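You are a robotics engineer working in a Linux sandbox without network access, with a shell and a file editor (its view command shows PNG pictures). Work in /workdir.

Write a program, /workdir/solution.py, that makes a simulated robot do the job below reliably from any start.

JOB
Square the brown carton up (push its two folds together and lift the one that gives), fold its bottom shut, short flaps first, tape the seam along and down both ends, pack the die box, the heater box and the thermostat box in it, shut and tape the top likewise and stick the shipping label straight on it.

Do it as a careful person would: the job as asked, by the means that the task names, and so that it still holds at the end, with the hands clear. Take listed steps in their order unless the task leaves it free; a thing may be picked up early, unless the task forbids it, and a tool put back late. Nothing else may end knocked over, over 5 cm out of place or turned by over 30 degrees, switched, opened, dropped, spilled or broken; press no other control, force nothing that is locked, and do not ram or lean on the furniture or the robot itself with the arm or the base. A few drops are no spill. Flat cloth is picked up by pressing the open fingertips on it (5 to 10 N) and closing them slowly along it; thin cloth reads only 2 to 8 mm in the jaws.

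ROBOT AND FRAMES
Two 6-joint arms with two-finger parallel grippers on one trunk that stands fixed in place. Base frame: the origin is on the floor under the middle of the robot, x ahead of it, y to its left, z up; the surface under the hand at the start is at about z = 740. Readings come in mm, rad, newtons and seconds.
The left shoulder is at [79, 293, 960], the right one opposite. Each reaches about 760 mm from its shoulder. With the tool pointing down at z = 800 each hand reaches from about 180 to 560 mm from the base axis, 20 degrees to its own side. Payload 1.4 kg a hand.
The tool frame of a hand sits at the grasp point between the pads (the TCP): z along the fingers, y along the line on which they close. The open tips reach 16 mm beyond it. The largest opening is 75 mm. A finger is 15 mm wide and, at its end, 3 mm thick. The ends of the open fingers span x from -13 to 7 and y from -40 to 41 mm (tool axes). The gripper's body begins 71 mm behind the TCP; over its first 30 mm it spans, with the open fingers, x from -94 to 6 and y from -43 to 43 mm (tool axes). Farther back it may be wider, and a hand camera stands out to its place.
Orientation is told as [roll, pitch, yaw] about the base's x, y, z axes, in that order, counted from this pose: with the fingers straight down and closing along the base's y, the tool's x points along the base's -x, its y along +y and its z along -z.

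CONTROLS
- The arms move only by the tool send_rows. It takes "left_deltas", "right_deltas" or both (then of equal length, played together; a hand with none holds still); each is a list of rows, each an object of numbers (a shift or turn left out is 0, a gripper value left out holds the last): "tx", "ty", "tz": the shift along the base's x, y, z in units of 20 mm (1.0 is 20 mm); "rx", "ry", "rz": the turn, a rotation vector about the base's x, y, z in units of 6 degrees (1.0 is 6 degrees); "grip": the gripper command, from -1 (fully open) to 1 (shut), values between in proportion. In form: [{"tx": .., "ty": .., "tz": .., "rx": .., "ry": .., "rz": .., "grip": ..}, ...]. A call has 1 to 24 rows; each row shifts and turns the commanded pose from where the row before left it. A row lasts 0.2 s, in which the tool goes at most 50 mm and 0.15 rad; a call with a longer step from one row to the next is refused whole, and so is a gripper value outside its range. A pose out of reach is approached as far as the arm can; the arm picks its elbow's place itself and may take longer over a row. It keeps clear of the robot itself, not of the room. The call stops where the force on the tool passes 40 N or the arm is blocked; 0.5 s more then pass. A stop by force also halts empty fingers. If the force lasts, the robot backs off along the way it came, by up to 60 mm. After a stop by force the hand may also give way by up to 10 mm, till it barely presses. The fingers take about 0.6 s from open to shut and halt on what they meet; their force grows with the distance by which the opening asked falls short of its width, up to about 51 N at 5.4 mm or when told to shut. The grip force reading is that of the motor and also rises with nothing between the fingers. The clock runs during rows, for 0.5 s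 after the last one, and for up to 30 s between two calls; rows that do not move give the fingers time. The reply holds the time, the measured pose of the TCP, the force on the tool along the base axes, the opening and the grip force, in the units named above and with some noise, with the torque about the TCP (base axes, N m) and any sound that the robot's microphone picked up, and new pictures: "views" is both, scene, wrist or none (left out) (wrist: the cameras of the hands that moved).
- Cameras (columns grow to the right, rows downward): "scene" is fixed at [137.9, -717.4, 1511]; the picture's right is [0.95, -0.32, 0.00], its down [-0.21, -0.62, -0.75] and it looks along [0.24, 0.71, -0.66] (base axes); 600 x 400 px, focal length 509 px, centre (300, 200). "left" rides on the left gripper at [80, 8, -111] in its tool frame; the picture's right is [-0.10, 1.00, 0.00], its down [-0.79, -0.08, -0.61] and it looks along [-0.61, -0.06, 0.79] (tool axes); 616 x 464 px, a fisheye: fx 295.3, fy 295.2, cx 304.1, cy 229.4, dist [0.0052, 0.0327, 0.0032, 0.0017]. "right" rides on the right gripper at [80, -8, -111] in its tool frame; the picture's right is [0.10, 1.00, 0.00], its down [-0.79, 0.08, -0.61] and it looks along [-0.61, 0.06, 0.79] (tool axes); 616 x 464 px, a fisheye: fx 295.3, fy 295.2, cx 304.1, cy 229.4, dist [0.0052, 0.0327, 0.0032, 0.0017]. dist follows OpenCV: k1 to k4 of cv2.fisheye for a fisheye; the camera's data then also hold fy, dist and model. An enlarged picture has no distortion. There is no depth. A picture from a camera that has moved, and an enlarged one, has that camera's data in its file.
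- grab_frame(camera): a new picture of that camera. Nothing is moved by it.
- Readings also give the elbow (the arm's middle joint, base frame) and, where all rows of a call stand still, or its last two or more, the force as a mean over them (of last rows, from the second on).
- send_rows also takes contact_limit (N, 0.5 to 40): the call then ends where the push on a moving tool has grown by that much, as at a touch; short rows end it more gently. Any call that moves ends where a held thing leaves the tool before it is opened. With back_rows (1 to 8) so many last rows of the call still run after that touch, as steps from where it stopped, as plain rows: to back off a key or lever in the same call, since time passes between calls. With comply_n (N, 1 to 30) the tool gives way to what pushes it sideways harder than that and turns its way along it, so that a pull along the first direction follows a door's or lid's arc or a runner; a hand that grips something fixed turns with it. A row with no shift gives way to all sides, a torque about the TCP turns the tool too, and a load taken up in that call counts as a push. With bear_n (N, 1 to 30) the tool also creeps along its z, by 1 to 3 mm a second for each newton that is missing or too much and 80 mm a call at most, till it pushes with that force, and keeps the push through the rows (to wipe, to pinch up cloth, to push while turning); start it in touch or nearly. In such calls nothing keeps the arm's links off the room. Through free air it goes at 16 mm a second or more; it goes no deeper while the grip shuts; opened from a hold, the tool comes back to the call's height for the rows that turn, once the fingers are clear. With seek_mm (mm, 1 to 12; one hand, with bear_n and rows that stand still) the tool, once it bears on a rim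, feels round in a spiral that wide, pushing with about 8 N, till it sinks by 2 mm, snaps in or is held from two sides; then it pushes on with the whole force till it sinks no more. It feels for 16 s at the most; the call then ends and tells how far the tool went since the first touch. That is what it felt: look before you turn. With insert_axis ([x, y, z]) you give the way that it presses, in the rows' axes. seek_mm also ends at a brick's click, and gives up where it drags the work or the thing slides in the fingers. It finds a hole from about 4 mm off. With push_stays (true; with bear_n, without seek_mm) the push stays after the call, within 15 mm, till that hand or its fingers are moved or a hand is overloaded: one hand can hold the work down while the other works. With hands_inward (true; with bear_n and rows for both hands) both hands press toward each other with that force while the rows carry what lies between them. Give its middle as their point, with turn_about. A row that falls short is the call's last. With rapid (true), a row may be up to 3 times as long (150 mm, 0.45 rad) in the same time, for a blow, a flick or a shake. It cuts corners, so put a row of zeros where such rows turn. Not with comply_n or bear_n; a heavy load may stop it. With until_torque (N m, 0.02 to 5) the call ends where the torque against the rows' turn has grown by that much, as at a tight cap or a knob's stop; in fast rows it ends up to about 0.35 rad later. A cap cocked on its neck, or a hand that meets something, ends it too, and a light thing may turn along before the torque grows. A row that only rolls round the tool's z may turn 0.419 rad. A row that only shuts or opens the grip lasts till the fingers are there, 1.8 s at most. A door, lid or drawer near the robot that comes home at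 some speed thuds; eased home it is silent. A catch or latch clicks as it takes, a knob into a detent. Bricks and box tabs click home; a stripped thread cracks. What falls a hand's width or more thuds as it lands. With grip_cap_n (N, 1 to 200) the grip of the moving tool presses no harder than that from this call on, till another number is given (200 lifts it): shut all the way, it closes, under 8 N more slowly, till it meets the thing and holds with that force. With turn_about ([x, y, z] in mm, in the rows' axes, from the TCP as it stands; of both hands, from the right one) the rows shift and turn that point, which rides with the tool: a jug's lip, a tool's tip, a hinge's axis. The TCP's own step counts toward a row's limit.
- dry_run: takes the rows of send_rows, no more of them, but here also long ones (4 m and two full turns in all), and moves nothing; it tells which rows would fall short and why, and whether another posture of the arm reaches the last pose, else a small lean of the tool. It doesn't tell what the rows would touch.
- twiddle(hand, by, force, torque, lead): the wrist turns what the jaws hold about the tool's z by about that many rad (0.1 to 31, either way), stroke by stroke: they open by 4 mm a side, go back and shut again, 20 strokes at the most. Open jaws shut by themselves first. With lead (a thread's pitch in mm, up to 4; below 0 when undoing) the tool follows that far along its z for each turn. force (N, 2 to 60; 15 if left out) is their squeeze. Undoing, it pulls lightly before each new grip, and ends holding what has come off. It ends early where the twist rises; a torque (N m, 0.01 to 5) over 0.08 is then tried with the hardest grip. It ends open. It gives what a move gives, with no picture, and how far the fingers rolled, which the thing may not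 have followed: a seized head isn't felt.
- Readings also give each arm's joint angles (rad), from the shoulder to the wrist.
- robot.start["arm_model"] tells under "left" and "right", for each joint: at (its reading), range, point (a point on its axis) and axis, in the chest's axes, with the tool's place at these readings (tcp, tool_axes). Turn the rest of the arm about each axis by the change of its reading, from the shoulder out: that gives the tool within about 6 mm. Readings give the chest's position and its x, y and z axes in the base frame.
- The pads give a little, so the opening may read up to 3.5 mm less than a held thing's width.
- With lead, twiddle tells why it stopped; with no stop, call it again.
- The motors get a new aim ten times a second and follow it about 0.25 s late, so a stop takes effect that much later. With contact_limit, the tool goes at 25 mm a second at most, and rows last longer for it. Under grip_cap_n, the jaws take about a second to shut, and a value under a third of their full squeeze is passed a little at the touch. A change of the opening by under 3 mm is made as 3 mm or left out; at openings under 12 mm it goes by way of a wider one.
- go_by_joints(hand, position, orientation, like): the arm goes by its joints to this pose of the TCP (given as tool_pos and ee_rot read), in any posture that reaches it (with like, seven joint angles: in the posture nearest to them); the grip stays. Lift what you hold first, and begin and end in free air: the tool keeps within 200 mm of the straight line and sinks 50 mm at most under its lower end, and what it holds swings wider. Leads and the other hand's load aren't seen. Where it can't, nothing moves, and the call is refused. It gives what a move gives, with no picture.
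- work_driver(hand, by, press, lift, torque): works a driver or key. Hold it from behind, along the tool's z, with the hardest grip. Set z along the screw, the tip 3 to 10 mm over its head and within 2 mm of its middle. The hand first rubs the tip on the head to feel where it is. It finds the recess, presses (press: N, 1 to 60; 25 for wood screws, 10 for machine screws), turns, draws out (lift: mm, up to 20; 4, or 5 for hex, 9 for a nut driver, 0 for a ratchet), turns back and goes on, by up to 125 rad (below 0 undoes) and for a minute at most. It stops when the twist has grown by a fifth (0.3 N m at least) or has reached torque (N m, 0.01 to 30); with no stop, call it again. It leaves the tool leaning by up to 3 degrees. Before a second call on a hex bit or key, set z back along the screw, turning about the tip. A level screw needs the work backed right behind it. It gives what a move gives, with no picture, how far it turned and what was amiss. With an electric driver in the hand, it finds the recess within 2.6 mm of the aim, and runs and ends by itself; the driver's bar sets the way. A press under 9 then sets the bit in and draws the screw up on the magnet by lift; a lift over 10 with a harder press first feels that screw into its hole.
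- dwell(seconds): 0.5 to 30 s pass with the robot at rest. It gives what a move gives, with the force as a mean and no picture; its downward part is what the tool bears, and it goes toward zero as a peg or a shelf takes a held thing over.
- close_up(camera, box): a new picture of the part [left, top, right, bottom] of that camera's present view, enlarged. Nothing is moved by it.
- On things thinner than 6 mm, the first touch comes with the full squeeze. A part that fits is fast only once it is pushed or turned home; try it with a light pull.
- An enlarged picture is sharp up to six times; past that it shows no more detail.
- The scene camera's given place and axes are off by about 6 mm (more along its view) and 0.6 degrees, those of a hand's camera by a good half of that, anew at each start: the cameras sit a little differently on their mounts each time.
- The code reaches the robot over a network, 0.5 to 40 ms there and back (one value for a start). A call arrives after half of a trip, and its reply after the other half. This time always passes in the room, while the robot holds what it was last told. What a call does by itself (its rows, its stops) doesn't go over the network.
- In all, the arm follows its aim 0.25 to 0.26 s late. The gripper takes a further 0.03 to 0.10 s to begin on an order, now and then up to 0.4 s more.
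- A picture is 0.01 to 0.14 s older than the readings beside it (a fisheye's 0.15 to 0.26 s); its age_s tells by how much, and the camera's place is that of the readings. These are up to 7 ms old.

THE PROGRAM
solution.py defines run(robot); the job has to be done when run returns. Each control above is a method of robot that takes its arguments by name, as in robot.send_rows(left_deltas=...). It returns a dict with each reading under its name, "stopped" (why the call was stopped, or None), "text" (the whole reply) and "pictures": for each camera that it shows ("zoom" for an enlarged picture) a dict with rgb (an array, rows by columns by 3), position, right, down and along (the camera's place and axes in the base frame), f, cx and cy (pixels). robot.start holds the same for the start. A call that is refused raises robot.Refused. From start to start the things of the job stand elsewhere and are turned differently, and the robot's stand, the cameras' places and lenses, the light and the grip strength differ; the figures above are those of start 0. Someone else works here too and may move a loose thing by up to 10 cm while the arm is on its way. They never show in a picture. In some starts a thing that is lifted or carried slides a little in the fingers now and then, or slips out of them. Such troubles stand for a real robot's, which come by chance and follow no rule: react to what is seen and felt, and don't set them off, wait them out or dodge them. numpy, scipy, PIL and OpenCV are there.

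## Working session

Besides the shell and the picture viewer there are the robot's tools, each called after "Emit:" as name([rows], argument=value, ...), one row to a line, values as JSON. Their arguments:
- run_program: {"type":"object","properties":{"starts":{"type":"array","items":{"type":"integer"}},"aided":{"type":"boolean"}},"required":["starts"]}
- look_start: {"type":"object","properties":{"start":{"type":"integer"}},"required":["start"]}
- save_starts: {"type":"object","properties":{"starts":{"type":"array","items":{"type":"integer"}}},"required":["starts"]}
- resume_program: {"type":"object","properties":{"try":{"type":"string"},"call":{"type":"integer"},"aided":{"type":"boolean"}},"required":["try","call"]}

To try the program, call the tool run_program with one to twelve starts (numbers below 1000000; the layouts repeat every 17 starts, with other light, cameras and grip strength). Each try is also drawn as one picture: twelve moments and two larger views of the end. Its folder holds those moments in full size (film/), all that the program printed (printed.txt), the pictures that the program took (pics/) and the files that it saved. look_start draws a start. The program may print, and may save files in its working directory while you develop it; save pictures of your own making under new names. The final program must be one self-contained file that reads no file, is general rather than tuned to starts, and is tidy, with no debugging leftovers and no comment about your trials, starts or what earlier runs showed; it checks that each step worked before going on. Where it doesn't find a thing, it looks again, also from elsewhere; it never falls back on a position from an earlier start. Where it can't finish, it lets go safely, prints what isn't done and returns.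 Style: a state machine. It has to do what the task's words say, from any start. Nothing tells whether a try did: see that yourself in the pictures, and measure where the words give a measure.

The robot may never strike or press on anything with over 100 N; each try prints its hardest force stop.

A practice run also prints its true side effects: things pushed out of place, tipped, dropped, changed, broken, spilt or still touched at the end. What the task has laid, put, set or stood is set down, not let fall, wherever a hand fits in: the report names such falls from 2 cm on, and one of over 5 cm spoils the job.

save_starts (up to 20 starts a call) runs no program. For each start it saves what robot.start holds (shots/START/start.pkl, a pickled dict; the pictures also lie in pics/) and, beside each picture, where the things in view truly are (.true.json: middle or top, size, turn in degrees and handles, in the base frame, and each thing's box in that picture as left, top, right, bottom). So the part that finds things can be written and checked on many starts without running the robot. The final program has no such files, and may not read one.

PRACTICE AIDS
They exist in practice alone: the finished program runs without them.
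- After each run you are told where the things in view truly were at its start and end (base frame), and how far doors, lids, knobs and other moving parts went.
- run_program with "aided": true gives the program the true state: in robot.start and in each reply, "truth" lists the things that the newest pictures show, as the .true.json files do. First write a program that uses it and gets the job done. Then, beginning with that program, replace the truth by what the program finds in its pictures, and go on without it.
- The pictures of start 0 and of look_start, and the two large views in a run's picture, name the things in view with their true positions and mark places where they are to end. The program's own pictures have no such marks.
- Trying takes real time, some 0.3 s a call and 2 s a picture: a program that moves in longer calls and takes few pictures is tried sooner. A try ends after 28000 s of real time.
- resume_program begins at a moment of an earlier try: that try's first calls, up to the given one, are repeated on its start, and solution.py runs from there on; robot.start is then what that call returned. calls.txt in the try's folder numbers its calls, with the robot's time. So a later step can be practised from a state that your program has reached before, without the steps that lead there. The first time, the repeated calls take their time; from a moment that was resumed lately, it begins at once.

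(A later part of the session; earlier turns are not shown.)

```bash
cd /workdir && sed -n 270,520p src/h_job.py
```

```text
            return norm(rig.where(RIGHT) - rig.where(LEFT))
        if self.carton.flat:
            span = go((skew, 8), (skew, 16))
            if span - go((8, 16), (15, 16), (25, 12)) < 2.5:
                go((12, 12), (skew, 8), (skew, 0))
                raise Trouble("the carton doesn't open")
        go((25, 5), (40, 4), (55, 2), (70, 2), (85, 2), (100, 2))
        expect(norm(rig.lag(RIGHT)) < 25, "the fold doesn't rise")

    def overbend(self, anchor, hinge, u, slanted):
        """Hooks the right fingers over the raised fold and holds the walls well past square, so that they stay up."""
        rig, corner = self.rig, hinge + 140*(cosd(100)*u + sind(100)*EZ) + 3*(EZ - u)

        def over(at, slant, beyond=20):
            return Goal(at + rot(cross(EZ, u), slant - 17) @ (2*u - beyond*EZ), slanted(slant) @ rot(EY, 0.6*slant - 12), push=TOUCH)

        def swing(radius, *angles):
            rig.move(right=[over(corner - 144*EZ + radius*(cosd(a)*u + sind(a)*EZ), -25) for a in angles], speed=60)
        rig.move(right=[over(corner, 20, 8), over(corner, 0, 14), over(corner - 4*EZ, -25)], speed=40)
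        rig.move(left=[Goal(anchor + 12*(EZ - u), push=TOUCH), Goal(anchor + 110*EZ - 90*u), Goal(anchor + 170*EZ - 200*u, slanted(-28))], speed=100)
        swing(140, 105, 120, 132, 141)
        rig.call('dwell', seconds=20)
        swing(144, 135, 120, 105, 90, 75)
        rig.move(right=Goal(corner + 70*u + 41*EZ))

    def stand_up(self):
        """Stands the lying carton on its far end."""
        carton = self.carton
        self.sight.locate('carton')
        if carton.form.lying:
            self.roll_carton(38 if carton.form.lower_shut else 33, 33, self.bench, carton.form._replace(lying=False))
            self.sight.locate('carton')
            expect(not carton.form.lying, "the carton doesn't stand")
        carton.forms, carton.doubt[3:] = [], (4, 3, 3, 3, 3)
        self.folded = self.taped = 0
        return 'pack' if carton.form.lower_shut else 'fold_short_flap'

    def fold_short_flap(self):
        self.turn_carton(-90)
        self.fold(self.folded, SHORT_FOLD, 55)
        self.folded += 1
        return 'fold_short_flap' if self.folded < 2 else 'crease_short_flaps'

    def crease_short_flaps(self):
        """Holds both well past flat for a while. Then they stay down, and the long flaps don't catch on their edges."""
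        rig, carton = self.rig, self.carton
        self.turn_carton(-90)
        creases = {LEFT if inward[1] < 0 else RIGHT: (crease, inward) for crease, inward in map(carton.crease, (0, 1))}
        axes = {h: rz(heading(inward)) @ self.lean(h, (16, 22), [(crease + 47*inward + z*EZ, heading(inward)) for z in (70, -45)], twists=(0,))
                for h, (crease, inward) in creases.items()}

        def both(*steps, **how):
            rig.move(**{h: [Goal(crease + d*inward + z*EZ, axes[h], 0, force and -force*EZ) for d, z, force in steps]
                        for h, (crease, inward) in creases.items()}, **how)
        self.space.approach(**{h: Goal(crease + 30*inward + 90*EZ, axes[h], 0) for h, (crease, inward) in creases.items()})
        self.sight.recheck('carton', *HANDS)
        both((30, 60, None), settle=3)
        carton.forms = [carton.form, carton.form.folded(85, 0, 1)]
        both((40, 38, 2), (52, 22, 4), (52, 5, 4), (51, -15, 4), (48, -30, 4), (45, -45, 4), speed=70)
        rig.call('dwell', seconds=25)
        both((52, -10, 3), (52, 20, 1), speed=70)
        both((30, 90, None))
        carton.form, carton.forms = carton.forms[1], []
        return 'fold_long_flap'

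    def fold_long_flap(self):
        self.turn_carton(-45)
        self.carton.x[2] = wrap(self.carton.x[2] + 45, 180) - 45
        self.fold(self.folded, LONG_FOLD, 48, 'crease_short_flaps')
        self.folded += 1
        return 'fold_long_flap' if self.folded < 4 else 'tape_end'

    def tape_end(self):
        """Tapes up the far end and along the seam till past its middle; the left hand holds the flaps down at first."""
        rig, carton = self.rig, self.carton
        yaw = -45 - 180*self.taped
        self.shift_carton(V(*self.bench, yaw))
        self.sight.locate('tape gun')
        self.take(RIGHT, 'tape gun', TAPING_GRIP)

        def roller(far, up, push=None):
            along, grip = -toward(carton.x[2] + 180*self.taped), self.held[RIGHT][1]
            ahead, back = -cosd(15)*EZ - sind(15)*along, sind(15)*EZ - cosd(15)*along
            return Goal(carton.top + far*along + up*EZ, np.column_stack([ahead, back, cross(ahead, back)]) @ grip.R,
                        push=None if push is None else push[0]*along - push[1]*EZ, point=grip.R.T @ (ROLLER - grip.at))

        def holder(up, push=None):
            along = -toward(carton.x[2] + 180*self.taped)
            return Goal(carton.top + 55*along + up*EZ, frame(-sind(35)*along - cosd(35)*EZ, y=cross(along, EZ)), 70,
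                        None if push is None else -push[0]*along - push[1]*EZ)
        self.space.approach(left=holder(75), right=roller(-150, 55))
        self.sight.recheck('carton', LEFT, 'scene', tolerance=25)
        self.check_grip(RIGHT, TAPE, LEFT)
        along, point = -toward(carton.x[2] + 180*self.taped), roller(0, 0).point
        rig.move(left=holder(50), right=roller(-140, -65), settle=2, speed=100)
        for steps in ((30, 1), (18, 4)), ((9, 6), (2, 8)):
            rig.move(left=[holder(up, (0, force)) for up, force in steps], speed=50)
            rig.steer(LEFT, [EZ])
        top = 2 - self.press(LEFT, -EZ, 13)
        expect(abs(top) < 14, "the long flaps don't go down")
        carton.forms, rig.heard = [carton.form, carton.form._replace(flaps=Form.SHUT)], ''
        rig.move(right=roller(-118, -65, (1, 0)), speed=40)
        wall = -118 + self.press(RIGHT, along, 5, point)
        expect(abs(wall + 116) < 16, "the roller doesn't meet the carton's end")
        for up in (-45, -22, -3):
            rig.move(left=holder(top, (3, 13)), right=roller(wall, up, (5, -1)), speed=30)
            rig.steer(RIGHT, [along], point, 0.3)
            expect(up < -22 or 'rip' in rig.heard, "the tape doesn't take")
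        rig.move(left=holder(top, (0, 13)), right=[roller(wall, 6, (3, -1)), roller(wall, 18, (0, 0)), roller(wall + 20, 20)], speed=40, settle=4)
        rig.move(right=[roller(wall + 22, 12, (0, 1)), roller(wall + 22, 10, (0, 9))], speed=30)
        for far in (-65, -35, -5, 30):
            rig.steer(RIGHT, [EZ], point, 0.3)
            rig.move(right=roller(far, 10, (1.5, 8)), speed=35)
            expect(norm(rig.lag(RIGHT, point)) < 32, "the roller doesn't run along the seam")
            if far == -65:
                rig.move(left=[holder(12, (0, 0)), Goal(holder(25).at + 70*along), Goal(holder(60).at + 130*along)], speed=120)
        rig.move(right=[roller(30, 12, (0, 0)), roller(25, 40), roller(-40, 110)], speed=100)
        self.put(RIGHT, self.things['tape gun'].x)
        return 'check_tape'

    def check_tape(self):
        carton = self.carton
        self.stand_aside(*HANDS)
        view, out = self.sight.locate('carton'), toward(carton.x[2] + 180*self.taped)
        seam = [carton.top + far*out + side*cross(EZ, out) for far in range(-5, 96, 5) for side in (-12, 12)]
        expect(self.sight.shows(view, 'orange', np.array(seam)) > 0.9, "the tape isn't on the seam", 'tape_end')
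        self.taped += 1
        carton.form, carton.forms = carton.forms[1], []
        return 'tape_end' if self.taped < 2 else 'stick_label' if carton.form.lower_shut else 'tip_over'

    def tip_over(self):
        """Lays the carton on its side, with the taped bottom away from the robot."""
        carton = self.carton
        self.sight.locate('carton')
        if not carton.form.lying:
            self.turn_carton(-90)
            self.roll_carton(45, 100, self.bench, Form(True, True, Form.OPEN))
            self.sight.locate('carton')
            expect(carton.form.lying, "the carton doesn't lie down")
        carton.forms = []
        return 'stand_up'

    def lane(self, name):
        """Where a box goes in the carton, as a function of the way along, aside and up, and of the hand's lean: its origin and axes."""
        along = toward(wrap(self.carton.x[2] - 45, 180) + 45)
        outward, along = cross(along, EZ), LANES[name][0]*along
        return lambda a, w, up, lean: (self.carton.place + a*along + w*outward + (8 + up)*EZ, rot(cross(outward, EZ), lean) @ rz(heading(along)))

    def pack(self):
        """Packs the next box: the long ones side by side at one end, the small one at the other."""
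        rig, carton = self.rig, self.carton
        name = next(name for name in LANES if name not in self.packed)
        box = self.things[name]
        self.turn_carton(-137, self.packing_place)
        self.stand_aside(RIGHT)
        self.sight.locate(name, free=[LEFT])
        grip, worth = self.best_grip(LEFT, name, packing_grips(box), box.x)
        if worth < -50:
            expect(self.move_box(name), f'no way to take the {name}')
            return 'pack'
        self.take(LEFT, name, grip)
        _, a, w, lean = LANES[name]

        def goal(*where, **how):
            origin, axes = self.lane(name)(*where)
            axes = axes @ rz(180*(grip.R[0, 0] < 0))
            return Goal(origin + axes @ grip.at, axes @ grip.R, point=TCP, **how)
        grip, near = self.held[LEFT][1], a - 15
        high = next((k for k in range(10, 40, 5) if self.space.rate(LEFT, goal(near, 0, 182, k).at, goal(near, 0, 182, k).R, TCP) > 10), 40)
        way = [(near, 0, 182, high), (near, 0.3*w, 70, max(lean, 6)), (a, w, 50, lean)]
        self.space.approach(left=goal(*way[0]))
        self.sight.recheck('carton', LEFT, 'scene', tolerance=25)
        self.feel_grip(LEFT)
        rig.move(left=goal(*way[0]), settle=3)
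        rig.move(left=[goal(*where) for where in way[1:]], speed=100, settle=3)
        expect(self.lower(LEFT, [goal(a, w, up, lean, push=TOUCH) for up in (32, 21, 12)]) < 12, f"the {name} doesn't go down")
        self.let_go(LEFT, grip.width + 7)
        self.packed.append(name)
        rig.move(left=[goal(*where) for where in way[::-1]], speed=120)
        return 'pack' if len(self.packed) < len(LANES) else 'fold_short_flap'

    def stick_label(self):
        """Peels the label off by its free end, lays it on from the other end, and presses it on."""
        rig, carton, feeder = self.rig, self.carton, self.things['label feeder']
        self.turn_carton(-90)
        self.stand_aside(RIGHT)
        self.sight.locate('label feeder', free=[LEFT])

        def jaws(along, pitch, side):
            return frame(cosd(pitch)*along - sind(pitch)*EZ, x=side*cross(EZ, along))

        def pinch(back, up=0, **how):
            return Goal(feeder.place - (47 + back)*feeder.axes[:, 1] + (75 + up)*EZ, jaws(feeder.axes[:, 1], pitch, side), **how)

        def laying(slope, back=0, up=0, **how):
            along = toward(wrap(carton.x[2] + 90, 180) - 90)
            middle = carton.top + 26*cross(along, EZ)
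            return Goal(middle + (57 - back)*along - 101*(cosd(slope)*along - sind(slope)*EZ) + up*EZ, jaws(along, 32, side), **how)
        options = []
        for pitch, side in grid((30, 25, 20, 36, 42, 48), (1, -1)):
            goals = pinch(0), pinch(45), pinch(0, 130), laying(46, 0, 35), laying(8), laying(8, 90, 50)
            rate = min(self.space.rate(LEFT, goal.at, goal.R, gap=26, touching=['carton', 'label feeder']) for goal in goals)
            options.append((min(rate, 15) - 0.3*abs(pitch - 30), pitch, side))
        _, pitch, side = max(options)
        self.space.approach(left=pinch(45, gap=26))
        self.sight.recheck('label feeder', LEFT, 'scene', tolerance=25)
        rig.move(left=pinch(30), settle=2)
        rig.move(left=pinch(0), speed=50, settle=2)
        rig.move(left=Goal(gap=0, push=TOUCH), hold=4, cap=200)
        rig.move(left=[pinch(0, up) for up in (75, 130)], speed=50)
        tcp, R = rig.pose(LEFT)
        rig.arm[LEFT].held = np.array([(x, -y, z, 16) for x in (-24, 24) for z, y in ((45, 0), (80, 0), (110, 0), (80, 20), (110, 30), (80, -20), (110, -30))], float)
        self.space.approach(left=laying(46, 0, 35))
        rig.arm[LEFT].held = np.zeros((0, 4))
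        self.sight.recheck('carton', 'scene', LEFT, tolerance=25)
        rig.move(left=laying(46, 0, 20), settle=2)
        rig.move(left=[laying(slope) for slope in (44, 35, 25, 15, 10)], speed=40)
        along = toward(wrap(carton.x[2] + 90, 180) - 90)
        middle = carton.top + 26*cross(along, EZ)
        axes = rz(heading(-along)) @ self.lean(RIGHT, (24, 32), [(middle + far*along + up*EZ, heading(-along)) for far in (36, -38) for up in (0, 60)])

        def dab(far):
            rig.move(right=Goal(middle + far*along + 20*EZ, axes, 0))
            rig.move(right=[Goal(middle + far*along, push=-force*EZ) for force in (1, 8)], speed=40, hold=2)
        self.space.approach(right=Goal(middle + 36*along + 60*EZ, axes, 0))
        dab(36)
        rig.move(left=Goal(gap=22, push=TOUCH), hold=3)
        rig.move(left=[laying(8, back, push=TOUCH) for back in (4, 50)], speed=25)
        rig.move(left=laying(8, 110, 70), speed=100)
        for far in (36, 0, -40):
            if far < 36:
                dab(far)
            rig.move(right=Goal(middle + far*along + 20*EZ), speed=80)
        return 'return_gun'

    def return_gun(self):
        gun = self.things['tape gun']
        self.stand_aside(LEFT)
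        self.sight.locate('tape gun')
        if norm(gun.x[:2] - self.gun_home[:2]) > 15 or abs(wrap(gun.x[2] - self.gun_home[2])) > 8:
            self.move_gun(V(*self.gun_home[:2], gun.x[2] + wrap(self.gun_home[2] - gun.x[2])))
            return 'return_gun'
        self.stand_aside(*HANDS)
        return 'done'
```

```bash
cd /workdir && cat src/b_arm.py src/dev.py src/z_run.py
```

```text
class Arm:
    """Kinematics of one arm, and what it takes to make its soft joints arrive.

    Joint angles are those of the motors; the true arm differs from them by offset, and is shifted as a whole."""
    UPPER, FORE, CRANK, WRIST, HAND = 264.0, math.hypot(245, 60), math.atan2(60, 245), 74.0, V(44, 0, 166.35)
    STIFFNESS = V(80, 80, 80, 10, 10, 10)
    FRICTION = V(6, 21, 19, 21, 17, 17)*1e-3
    TIPS, FINGERS, PALM, HAND_BALLS, LINKS = 8, 26, 36, 41, 16

    def __init__(self, hand, start):
        self.side = 1 if hand == LEFT else -1
        self.base = V(*start['chest position']) + V(60, 300*self.side, 0)
        self.low, self.high = np.delete(start['arm_model'][hand]['range'], 2, axis=0).T
        self.offset, self.shift = np.zeros(6), np.zeros(3)
        self.load, self.held, self.gap = None, np.zeros((0, 4)), 75.0
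        self.sag, self.drag = np.zeros(6), self.FRICTION.copy()
        self.doubt = np.array([np.diag([10e-3, 0.3*f])**2 for f in self.FRICTION])

    def rest(self, q):
        """Takes this posture as both wanted and commanded."""
        self.q = self.believed = self.seen = self.command = q
        self.lean, self.effort, self.trim = np.zeros((3, 6))

    def plane(self, azimuth):
        c, s = np.cos(azimuth)[..., None], np.sin(azimuth)[..., None]
        return c*EX + s*EY, c*EY - s*EX

    def chain(self, q):
        """Shoulder, elbow, knuckle, wrist and TCP, the tool's axes and the six joint axes."""
        q = (q + self.offset)[..., None]
        out, left = self.plane(-self.side*q[..., 0, 0])

        def link(angle):
            return np.sin(angle)*out + np.cos(angle)*EZ
        pitch = q[..., 1:4, :].sum(-2)
        shoulder = self.base + self.shift + 20*out
        elbow = shoulder + self.UPPER*link(q[..., 1, :])
        knuckle = elbow + self.FORE*link(q[..., 1, :] + q[..., 2, :] - self.CRANK)
        wrist = knuckle + self.WRIST*link(pitch)
        back = link(pitch + math.pi/2)
        z = np.sin(q[..., 4, :])*link(pitch) - self.side*np.cos(q[..., 4, :])*left
        x = np.cos(q[..., 5, :])*back - self.side*np.sin(q[..., 5, :])*cross(z, back)
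        tcp = wrist + self.HAND[0]*x + self.HAND[2]*z
        axes = [-self.side*EZ + 0*z, left, left, left, -self.side*back, -self.side*z]
        return np.stack([shoulder, elbow, knuckle, wrist, tcp], -2), np.stack([x, cross(z, x), z], -1), np.stack(axes, -2)

    def pose(self, q):
        points, R, _ = self.chain(q)
        return points[..., 4, :], R

    def solve(self, p, R):
        """Joint angles for poses of the TCP, and by how many degrees they are within reach."""
        x, z = R[..., 0], R[..., 2]
        wrist = p - R @ self.HAND - self.base - self.shift
        azimuth = np.arctan2(wrist[..., 1], wrist[..., 0])
        out, left = self.plane(azimuth)
        pitch = (np.arctan2(dot(z, out), z[..., 2]) + 1) % (2*math.pi) - 1
        back = np.cos(pitch)[..., None]*out - np.sin(pitch)[..., None]*EZ
        a, b = dot(wrist, out) - 20 - self.WRIST*np.sin(pitch), wrist[..., 2] - self.WRIST*np.cos(pitch)
        bend = np.arccos(np.clip((a*a + b*b - self.UPPER**2 - self.FORE**2)/(2*self.UPPER*self.FORE), -1, 1))
        lift = np.arctan2(a, b) - np.arctan2(self.FORE*np.sin(bend), self.UPPER + self.FORE*np.cos(bend))
        q = np.stack([-self.side*azimuth, lift, bend + self.CRANK, pitch - lift - bend - self.CRANK,
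                      np.arccos(np.clip(-self.side*dot(z, left), -1, 1)),
                      -self.side*np.arctan2(dot(cross(back, x), z), dot(back, x))], -1) - self.offset
        return q, self.margin(q) - np.maximum(0, np.hypot(a, b) - self.UPPER - self.FORE)

    def margin(self, q):
        """Degrees to the joints' ends, to the stretched elbow and to the wrist over the shoulder."""
        lift, bend, pitch = q[..., 1], q[..., 2] - self.CRANK, q[..., 1:4].sum(-1)
        reach = 20 + self.UPPER*np.sin(lift) + self.FORE*np.sin(lift + bend) + self.WRIST*np.sin(pitch)
        ends = np.degrees(np.minimum(q - self.low, self.high - q).min(-1))
        return np.minimum(np.minimum(ends, np.degrees(bend) - 15), (reach - 90)/3)

    def levers(self, q, point):
        """How a point of the tool moves with each joint."""
        points, R, axes = self.chain(q)
        return cross(axes, points[4] + R @ point - np.vstack([self.base, points[[0, 1, 2, 3, 3]]]))

    def windup(self, q, force, point):
        """How far the joints must be wound up to bear the load and exert this force at a point of the tool."""
        torque = self.levers(q, point) @ force
        if self.load is not None:
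            torque = torque + self.load[0]*self.levers(q, self.load[1])[:, 2]
        return torque/1000/self.STIFFNESS

    def aim(self, q, effort):
        """The posture to command so that the joints come to q."""
        self.lean = np.clip(self.lean + (q - self.believed)/0.004, -1, 1)
        self.q = self.believed = q
        self.effort = effort
        self.command = np.clip(q + self.sag + self.lean*self.drag + effort, self.low + 0.01, self.high - 0.01)
        self.command[2] = max(self.command[2], self.CRANK + 0.1)
        return self.command

    def observe(self, q):
        """In free air: learns each joint's sag and friction (a Kalman filter) from where it came to rest."""
        moved, wound = q - self.seen, self.command - q - self.effort
        for j in range(6):
            P = self.doubt[j] + np.diag([2e-3 + 0.01*min(1.0, norm(moved)), 3e-4])**2
            if abs(self.lean[j]) > 0.95 and moved[j]*self.lean[j] > 0.006:
                H = V(1, np.sign(self.lean[j]))
                gain = P @ H/(H @ P @ H + 4e-3**2)
                step = gain*np.clip(wound[j] - self.sag[j] - H[1]*self.drag[j], -0.04, 0.04)
                self.sag[j] += step[0]
                self.drag[j] = np.clip(self.drag[j] + step[1], 0.4*self.FRICTION[j], 2*self.FRICTION[j])
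                P = P - np.outer(gain, H @ P)
            self.doubt[j] = P
        self.sag = np.clip(self.sag, wound - 1.2*self.drag, wound + 1.2*self.drag)
        self.lean = np.clip((wound - self.sag)/self.drag, -1, 1)
        self.believed = self.seen = q

    def steer(self, q, normals, point, gain):
        """In touch: winds the joints up against the error that lies across these directions."""
        error = self.q - q
        if len(normals):
            N = self.levers(self.q, point) @ np.array(normals).T
            give = N/self.STIFFNESS[:, None]
            error = error - give @ np.linalg.solve(N.T @ give, N.T @ error)
        self.trim = self.trim + gain*error

    def spheres(self, q, gap=None):
        """Centres and radii of balls that cover the arm, the hand and what it holds; the fingertips come first."""
        half = (self.gap if gap is None else gap)/2
        fingers = [(x, s*(half + r - 1), z, r) for z, xs, r in (
            (12, (-3, 2), 4), (-2, (-11, 0), 6), (-18, (-22, -2), 8), (-35, (-38, -21, -4), 10), (-53, (-72, -50, -28, -7), 13))
            for x in xs for s in (-1, 1)]
        body = [(x, y, -84, 14) for x in (-80, -56, -32, -8) for y in (-29, 29)] + [(-80, 0, -84, 14), (-8, 0, -84, 14)]
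        rest = [(-44, 0, -115, 31), (-44, 0, -145, 33), (20, 0, -115, 10), (50, 0, -120, 10), (90, 0, -121, 20)]
        local = np.vstack([fingers + body + rest, self.held])
        points, R, axes = self.chain(q)
        shoulder, elbow, knuckle, wrist, tcp = (points[..., k, :] for k in range(5))
        crank = elbow + 60*unit(cross(knuckle - elbow, axes[..., 2, :]))
        out, up = self.side*axes[..., 4, :], (knuckle - wrist)/self.WRIST
        links = [wrist, wrist + 45*out] + [wrist + 74*out + 18*(a*up + b*axes[..., 3, :]) for a in (-1, 1) for b in (-1, 1)]
        links += [knuckle + s*(crank - knuckle) for s in (0, 0.25, 0.5, 0.75, 1)]
        links += [elbow + s*(shoulder - elbow) for s in (0, 0.25, 0.5, 0.75, 1)]
        centres = np.concatenate([tcp[..., None, :] + local[:, :3] @ np.swapaxes(R, -1, -2), np.stack(links, -2)], -2)
        return centres, np.concatenate([local[:, 3], [38, 34, 16, 16, 16, 16, 42, 38, 38, 45, 50, 48, 40, 40, 40, 45]])


class Goal:
    """Where a point of the tool is to go, with the tool's axes and the opening; any push means that it touches."""

    def __init__(self, at=None, R=None, gap=None, push=None, point=TIP, q=None):
        self.at, self.R, self.gap, self.point, self.q = at, R, gap, point, q
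        self.touch = push is not None
        self.push = push if self.touch else np.zeros(3)


class Rig:
    """Both arms: turns goals into rows and keeps the readings."""

    def __init__(self, robot):
        self.robot, self.now, self.heard = robot, robot.start, ''
        self.arm, self.nominal = ({h: Arm(h, robot.start) for h in HANDS} for _ in range(2))
        self.sent, self.adrift, self.berth = {}, set(), 0
        for h in HANDS:
            self.rest(h)

    def rest(self, h):
        self.arm[h].rest(self.joints(h))
        self.sent[h] = self.reading(h)

    def realign(self):
        """After a stop the commanded pose isn't known for sure; a move by the joints, in free air, sets it anew."""
        for h in sorted(self.adrift):
            self.adrift.remove(h)
            p, R = self.sent[h]
            self.call('go_by_joints', hand=h, position=p.tolist(), orientation=Rotation.from_matrix(R @ DOWN).as_euler('xyz').tolist(),
                      like=list(self.now[h + '_joint angles']))
            self.arm[h].observe(self.joints(h))

    def call(self, name, **arguments):
        try:
            reply = getattr(self.robot, name)(**arguments)
        except self.robot.Refused as why:
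            raise Trouble(f'the robot refused: {why}') from why
        if 'left_tool_pos' in reply:
            self.now = reply
        self.heard += ''.join(line for line in reply['text'].split('\n') if line.startswith('heard'))
        return reply

    def reading(self, h):
        return V(*self.now[h + '_tool_pos']), Rotation.from_euler('xyz', self.now[h + '_ee_rot']).as_matrix() @ DOWN

    def joints(self, h):
        return self.nominal[h].solve(*self.reading(h))[0]

    def pose(self, h):
        return self.arm[h].pose(self.joints(h))

    def where(self, h, point=TIP):
        p, R = self.pose(h)
        return p + R @ point

    def wanted(self, h, point=TIP):
        p, R = self.arm[h].pose(self.arm[h].q)
        return p + R @ point, R

    def lag(self, h, point=TIP):
        return self.where(h, point) - self.wanted(h, point)[0]

    def force(self, h):
        return V(*self.now[h + '_contact_force'])

    def gap(self, h):
        return self.now[h + '_finger_gap']

    def leg(self, h, goal, speed, turn):
        """Number of rows to a goal, and the joints as a function of the share of the way."""
        arm = self.arm[h]
        q0, (p0, R0) = arm.q, self.wanted(h, goal.point)
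        if goal.q is not None:
            p, R = arm.pose(q0 + np.linspace(0, 1, 6)[:, None]*(goal.q - q0))
            way = np.linalg.norm(np.diff(p + R @ goal.point, axis=0), axis=1).max()*5
            swing = max(norm(log_rot(b @ a.T)) for a, b in zip(R, R[1:]))*5
            return max(way/speed, math.degrees(max(swing, np.abs(goal.q - q0).max()/1.5))/turn)/0.2, lambda s: q0 + s*(goal.q - q0)
        shift = np.zeros(3) if goal.at is None else goal.at - p0
        swing = np.zeros(3) if goal.R is None else log_rot(goal.R @ R0.T)

        def joints(s):
            R = exp_rot(s*swing) @ R0
            q, margin = arm.solve(p0 + s*shift - R @ goal.point, R)
            self.margin = min(self.margin, margin)
            return np.clip(q, arm.low + 0.02, arm.high - 0.02)
        return max(norm(shift)/speed, math.degrees(norm(swing))/turn)/0.2, joints

    def move(self, speed=230, turn=40, hold=0, settle=0, cap=None, **ways):
        """Moves the named hands through their goals, in step; with settle, till they are that near (mm)."""
        ways = {h: w if isinstance(w, list) else [w] for h, w in ways.items() if w}
        rows = {h: [] for h in ways}
        self.margin = 90.0
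        last = max(map(len, ways.values())) - 1
        for k in range(last + 1):
            goals = {h: w[min(k, len(w) - 1)] for h, w in ways.items()}
            legs = {h: self.leg(h, g, speed, turn) for h, g in goals.items()}
            length = max(leg[0] for leg in legs.values())
            head, tail = [0.5]*int(k == 0 and length > 1.5), [0.6, 0.25]*(k == last)
            steps = head + [1.0]*max(k < last, math.ceil(length - sum(head + tail) - 0.05)) + tail
            effort = {h: self.arm[h].effort for h in ways}
            for h, g in goals.items():
                self.arm[h].trim = self.arm[h].trim*g.touch
            for s in np.cumsum(steps)/sum(steps):
                aims = {}
                for h, g in goals.items():
                    arm, q = self.arm[h], legs[h][1](s)
                    wound = (1 - s)*effort[h] + s*(arm.windup(q, g.push, g.point) + arm.trim)
                    aims[h] = self.nominal[h].pose(arm.aim(q, wound))
                self.add_rows(rows, aims, goals)
        self.send({h: r + [{'tx': 0.0}]*hold for h, r in rows.items()}, **({'grip_cap_n': cap} if cap else {}))
        free = [h for h, g in goals.items() if not g.touch]
        for h in goals:
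            if h in free and h not in self.adrift:
                self.arm[h].observe(self.joints(h))
            self.arm[h].seen = self.joints(h)
        for _ in range(3*bool(settle)):
            off = {h: Goal(point=goals[h].point) for h in free if norm(self.lag(h, goals[h].point)) > settle}
            if off:
                self.move(**off)

    def steer(self, h, normals=(), point=TIP, gain=0.6):
        self.arm[h].steer(self.joints(h), normals, point, gain)

    def add_rows(self, rows, aims, goals):
        steps = {h: np.concatenate([(p - self.sent[h][0])/20, np.degrees(log_rot(R @ self.sent[h][1].T))/6])
                 for h, (p, R) in aims.items()}
        parts = math.ceil(max(max(norm(s[:3])/2.48, norm(s[3:])/1.42, 1e-6) for s in steps.values()))
        for h, step in steps.items():
            row = dict(zip(('tx', 'ty', 'tz', 'rx', 'ry', 'rz'), map(float, step/parts)))
            if goals[h].gap is not None:
                row['grip'] = float(np.clip(1 - goals[h].gap/37.5, -1, 1))
            rows[h] += [row]*parts
            self.sent[h] = aims[h]

    def send(self, rows, **options):
        for i in range(0, len(next(iter(rows.values()))), 24):
            reply = self.call('send_rows', **{h + '_deltas': r[i:i + 24] for h, r in rows.items()}, **options)
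            for h in HANDS:
                self.arm[h].gap = self.gap(h)
            if reply['stopped'] or 'out of reach' in reply['text']:
                for h in rows:
                    self.rest(h)
                self.adrift |= set(rows)
                self.berth += 6*("robot's body" in reply['text'])
                raise Trouble(f"the {' and '.join(rows)} hand was stopped: {reply['stopped'] or 'out of reach'}")


np.set_printoptions(precision=1, suppress=True, linewidth=200)
import pickle, base64, time, zlib, io, traceback, collections
NAMES={'tape gun':'red tape gun','label feeder':'shipping label'}
import sys; DEV0=sys._getframe().f_lineno
MAXT=3; RESUME=None; STOP='done'; LOG=[]
def log(*a):
    LOG.append(' '.join(str(x) for x in a)); open('log.txt','w').write('\n'.join(LOG)+'\n')
def caller(skip=()):
    return '<'.join(f'{f.name}:{f.lineno}' for f in traceback.extract_stack()[:-2][::-1] if f.name not in ('go','move','<lambda>','call','send','run','travel','approach','glances','step','logged','both','<listcomp>')+skip and f.lineno<DEV0 and 'solution' in f.filename)[:44]
class DevRig(Rig):
    def __init__(s, robot):
        s.T = {}; s.newest = {}; s.n = 0; s.pics=3
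        s.note(robot.start); Rig.__init__(s, robot)
    def note(s, r):
        if r.get('truth') and r.get('pictures'):
            s.newest = {t['name'].replace('brown carton ', ''): t for t in r['truth']}; s.T.update(s.newest)
    def call(s, name, **kw):
        s.n += 1
        r = Rig.call(s, name, **kw); s.note(r)
        extra = [l for l in r['text'].split('\n') if l and not l.startswith(('left_','right_','clock','chest','left joints','right joints','truth','stops so far'))]
        if extra and name=='send_rows': log(f'[{s.n}] TEXT', extra)
        if r.get('pictures'): log(f'[{s.n}] pic#{SHOT[0]+1}', kw.get('camera'), s.truth())
        return r
    def truth(s):
        o=[]
        for n,t in s.newest.items():
            if n=='brown carton': o.append(f"C{t['centre']}y{t['yaw']:.0f}t{t['tilt']}".replace('.0','').replace(' ',''))
            elif 'now' in t and (abs(t['now'])>2) and n not in ('back wall','right wall'): o.append(''.join(w[0] if w!='back' else 'k' for w in n.split()[:2])+f"={t['now']:.0f}")
        return ' '.join(sorted(o))
    def realign(s):
        if s.adrift: log('   REALIGN',s.adrift)
        Rig.realign(s)
    def move(s, **kw):
        try: Rig.move(s, **kw)
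        finally:
            o = f"[{s.n}] t{s.now['clock']:.0f} {caller()}"+(f' MARGIN{s.margin:.0f}' if s.margin<2 else '')
            for h in HANDS:
                if kw.get(h):
                    g=kw[h][-1] if isinstance(kw[h],list) else kw[h]
                    p, R = s.pose(h); pc, Rc = s.wanted(h,g.point)
                    o += f" | {h[0]} {s.where(h,g.point).round()} e{s.where(h,g.point)-pc} r{np.degrees(norm(log_rot(R@Rc.T))):.0f} F{V(*s.now[h+'_contact_force']).round()} g{s.gap(h):.0f}"
            snap=SNAP and any(k in o for k in SNAP)
            log(o.replace('. ',' ').replace('.]',']').replace('  ',' ').replace('  ',' '))
            if snap and sys.exc_info()[0] is None: JOB[0].sight.take('scene',JOB[0].carton.place+CORNERS*V(150,150,130)+130*EZ)
SNAP=()
def true_state(T,name,thing):
    if name=='carton':
        if 'left wall' in T and 'right wall' in T:
            a,b=V(*T['left wall']['centre']),V(*T['right wall']['centre']); return V(*((a+b)/2)[:2],heading(b-a))
        if 'back wall' in T and 'brown carton' in T:
            a,b=V(*T['back wall']['centre']),V(*T['brown carton']['centre']); return V(*((a+b)/2)[:2],T['brown carton']['yaw'])
    elif NAMES.get(name,name) in T:
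        k=T[NAMES.get(name,name)]; return V(*k['centre'][:2],k['yaw'])
JOB=[None]; SHOT=[0]
def dump(name,*what):
    job=JOB[0]; step=job.__dict__.pop('step',None); f=io.BytesIO(); Pk(f).dump((job,*what)); open(name,'wb').write(zlib.compress(f.getvalue()))
    if step: job.step=step
class DevSight(Sight):
    def view(s,camera,picture,*a,**k):
        if JOB[0]: SHOT[0]+=1; dump(f'sv_{SHOT[0]:03d}.pkl',camera,k)
        return Sight0.view(s,camera,picture,*a,**k)
    def err(s,name):
        t=s.things[name]; y=true_state(s.rig.newest,name,t)
        return f'{name} x={t.x.round()} err='+('?' if y is None else f'{V(*(t.x[:2]-y[:2]),wrap(t.x[2]-y[2],t.period))}')
    def locate(s,name,*a,**k):
        d=Sight0.locate(s,name,*a,**k); log('   LOCATE',s.err(name)); return d
    def recheck(s,name,*a,**k):
        try: return Sight0.recheck(s,name,*a,**k)
        finally: log('   RECHECK',s.err(name),LASTFIT[0])
    def check_hold(s,h,form,origin,axes,*a):
        r=Sight0.check_hold(s,h,form,origin,axes,*a); R=s.rig.pose(h)[1]
        n=JOB[0].held[h][0] if h in JOB[0].held else 'label'; t=s.rig.newest.get(NAMES.get(n,n)); c=V(0,0,29) if 'gun' in n else form[0].centre
        log('   HOLD',n,r and f'{R.T@(r[0]-origin)}{R.T@np.degrees(log_rot(r[1]@axes.T))}',LASTFIT[0],t and f"true y{t['yaw']} t{t['tilt']}"+''.join(f" | {o+a@c-V(*t['centre'])} y{heading(a[:,0]):.0f} t{np.degrees(np.arccos(a[2,2])):.0f}" for o,a in [(origin,axes)]+[r]*bool(r))); return r
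    def shows(s,*a):
        r=Sight0.shows(s,*a); log('   SHOWS',round(r,2)); r<0.9 and log('TROUBLE shows'); return r
LASTFIT=['']; Fit0=Fit
class Fit(Fit0):
    def __init__(f,*a,**k):
        Fit0.__init__(f,*a,**k); LASTFIT[0]=f'm{f.match:.2f} s{f.sight:.2f} n{f.matched:.0f}'
Sight0=Sight; Sight=DevSight
class Pk(pickle.Pickler):
    def persistent_id(s,o):
        if isinstance(o,type) and globals().get(o.__name__) is o and (o is Form or o.__module__==Pk.__module__): return o.__name__
        if o is ROBOT: return 'ROBOT'
        if o is Block.RING: return 'RING'
        if o is CORNERS: return 'CORNERS'
        if isinstance(o,np.ndarray) and o.size>20000: return 'NONE'
class Up(pickle.Unpickler):
    def persistent_load(s,n): return Block.RING if n=='RING' else None if n=='NONE' else globals()[n]
def patch(job): pass
def run(robot):
    global ROBOT; ROBOT=robot
    if RESUME:
        job,state=Up(io.BytesIO(zlib.decompress(base64.b64decode(RESUME)))).load()
        job.sight.wide.grey=np.zeros((400,600)); [t.__dict__.setdefault('forms',[]) for t in job.things.values()]; patch(job)
    else:
        job=Job(DevRig(robot)); state='survey'
    step=job.step; JOB[0]=job
    def logged(state):
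        dump(f'ck_{job.rig.n:04d}_{state}.pkl',state)
        log(f'=== {state} call {job.rig.n} t{job.rig.now["clock"]:.0f}')
        if state==STOP or sum(l.startswith('TROUBLE') for l in LOG)>=MAXT: return 'done'
        try: return step(state)
        except Trouble as why:
            log('TROUBLE',why,[f'{f.name}:{f.lineno}' for f in traceback.extract_tb(why.__traceback__)][2:]); raise
    job.step=logged
    try: job.run(state)
    finally: print(f'calls {job.rig.n} t {job.rig.now["clock"]:.0f}')
def run(robot):
    Job(Rig(robot)).run()
```

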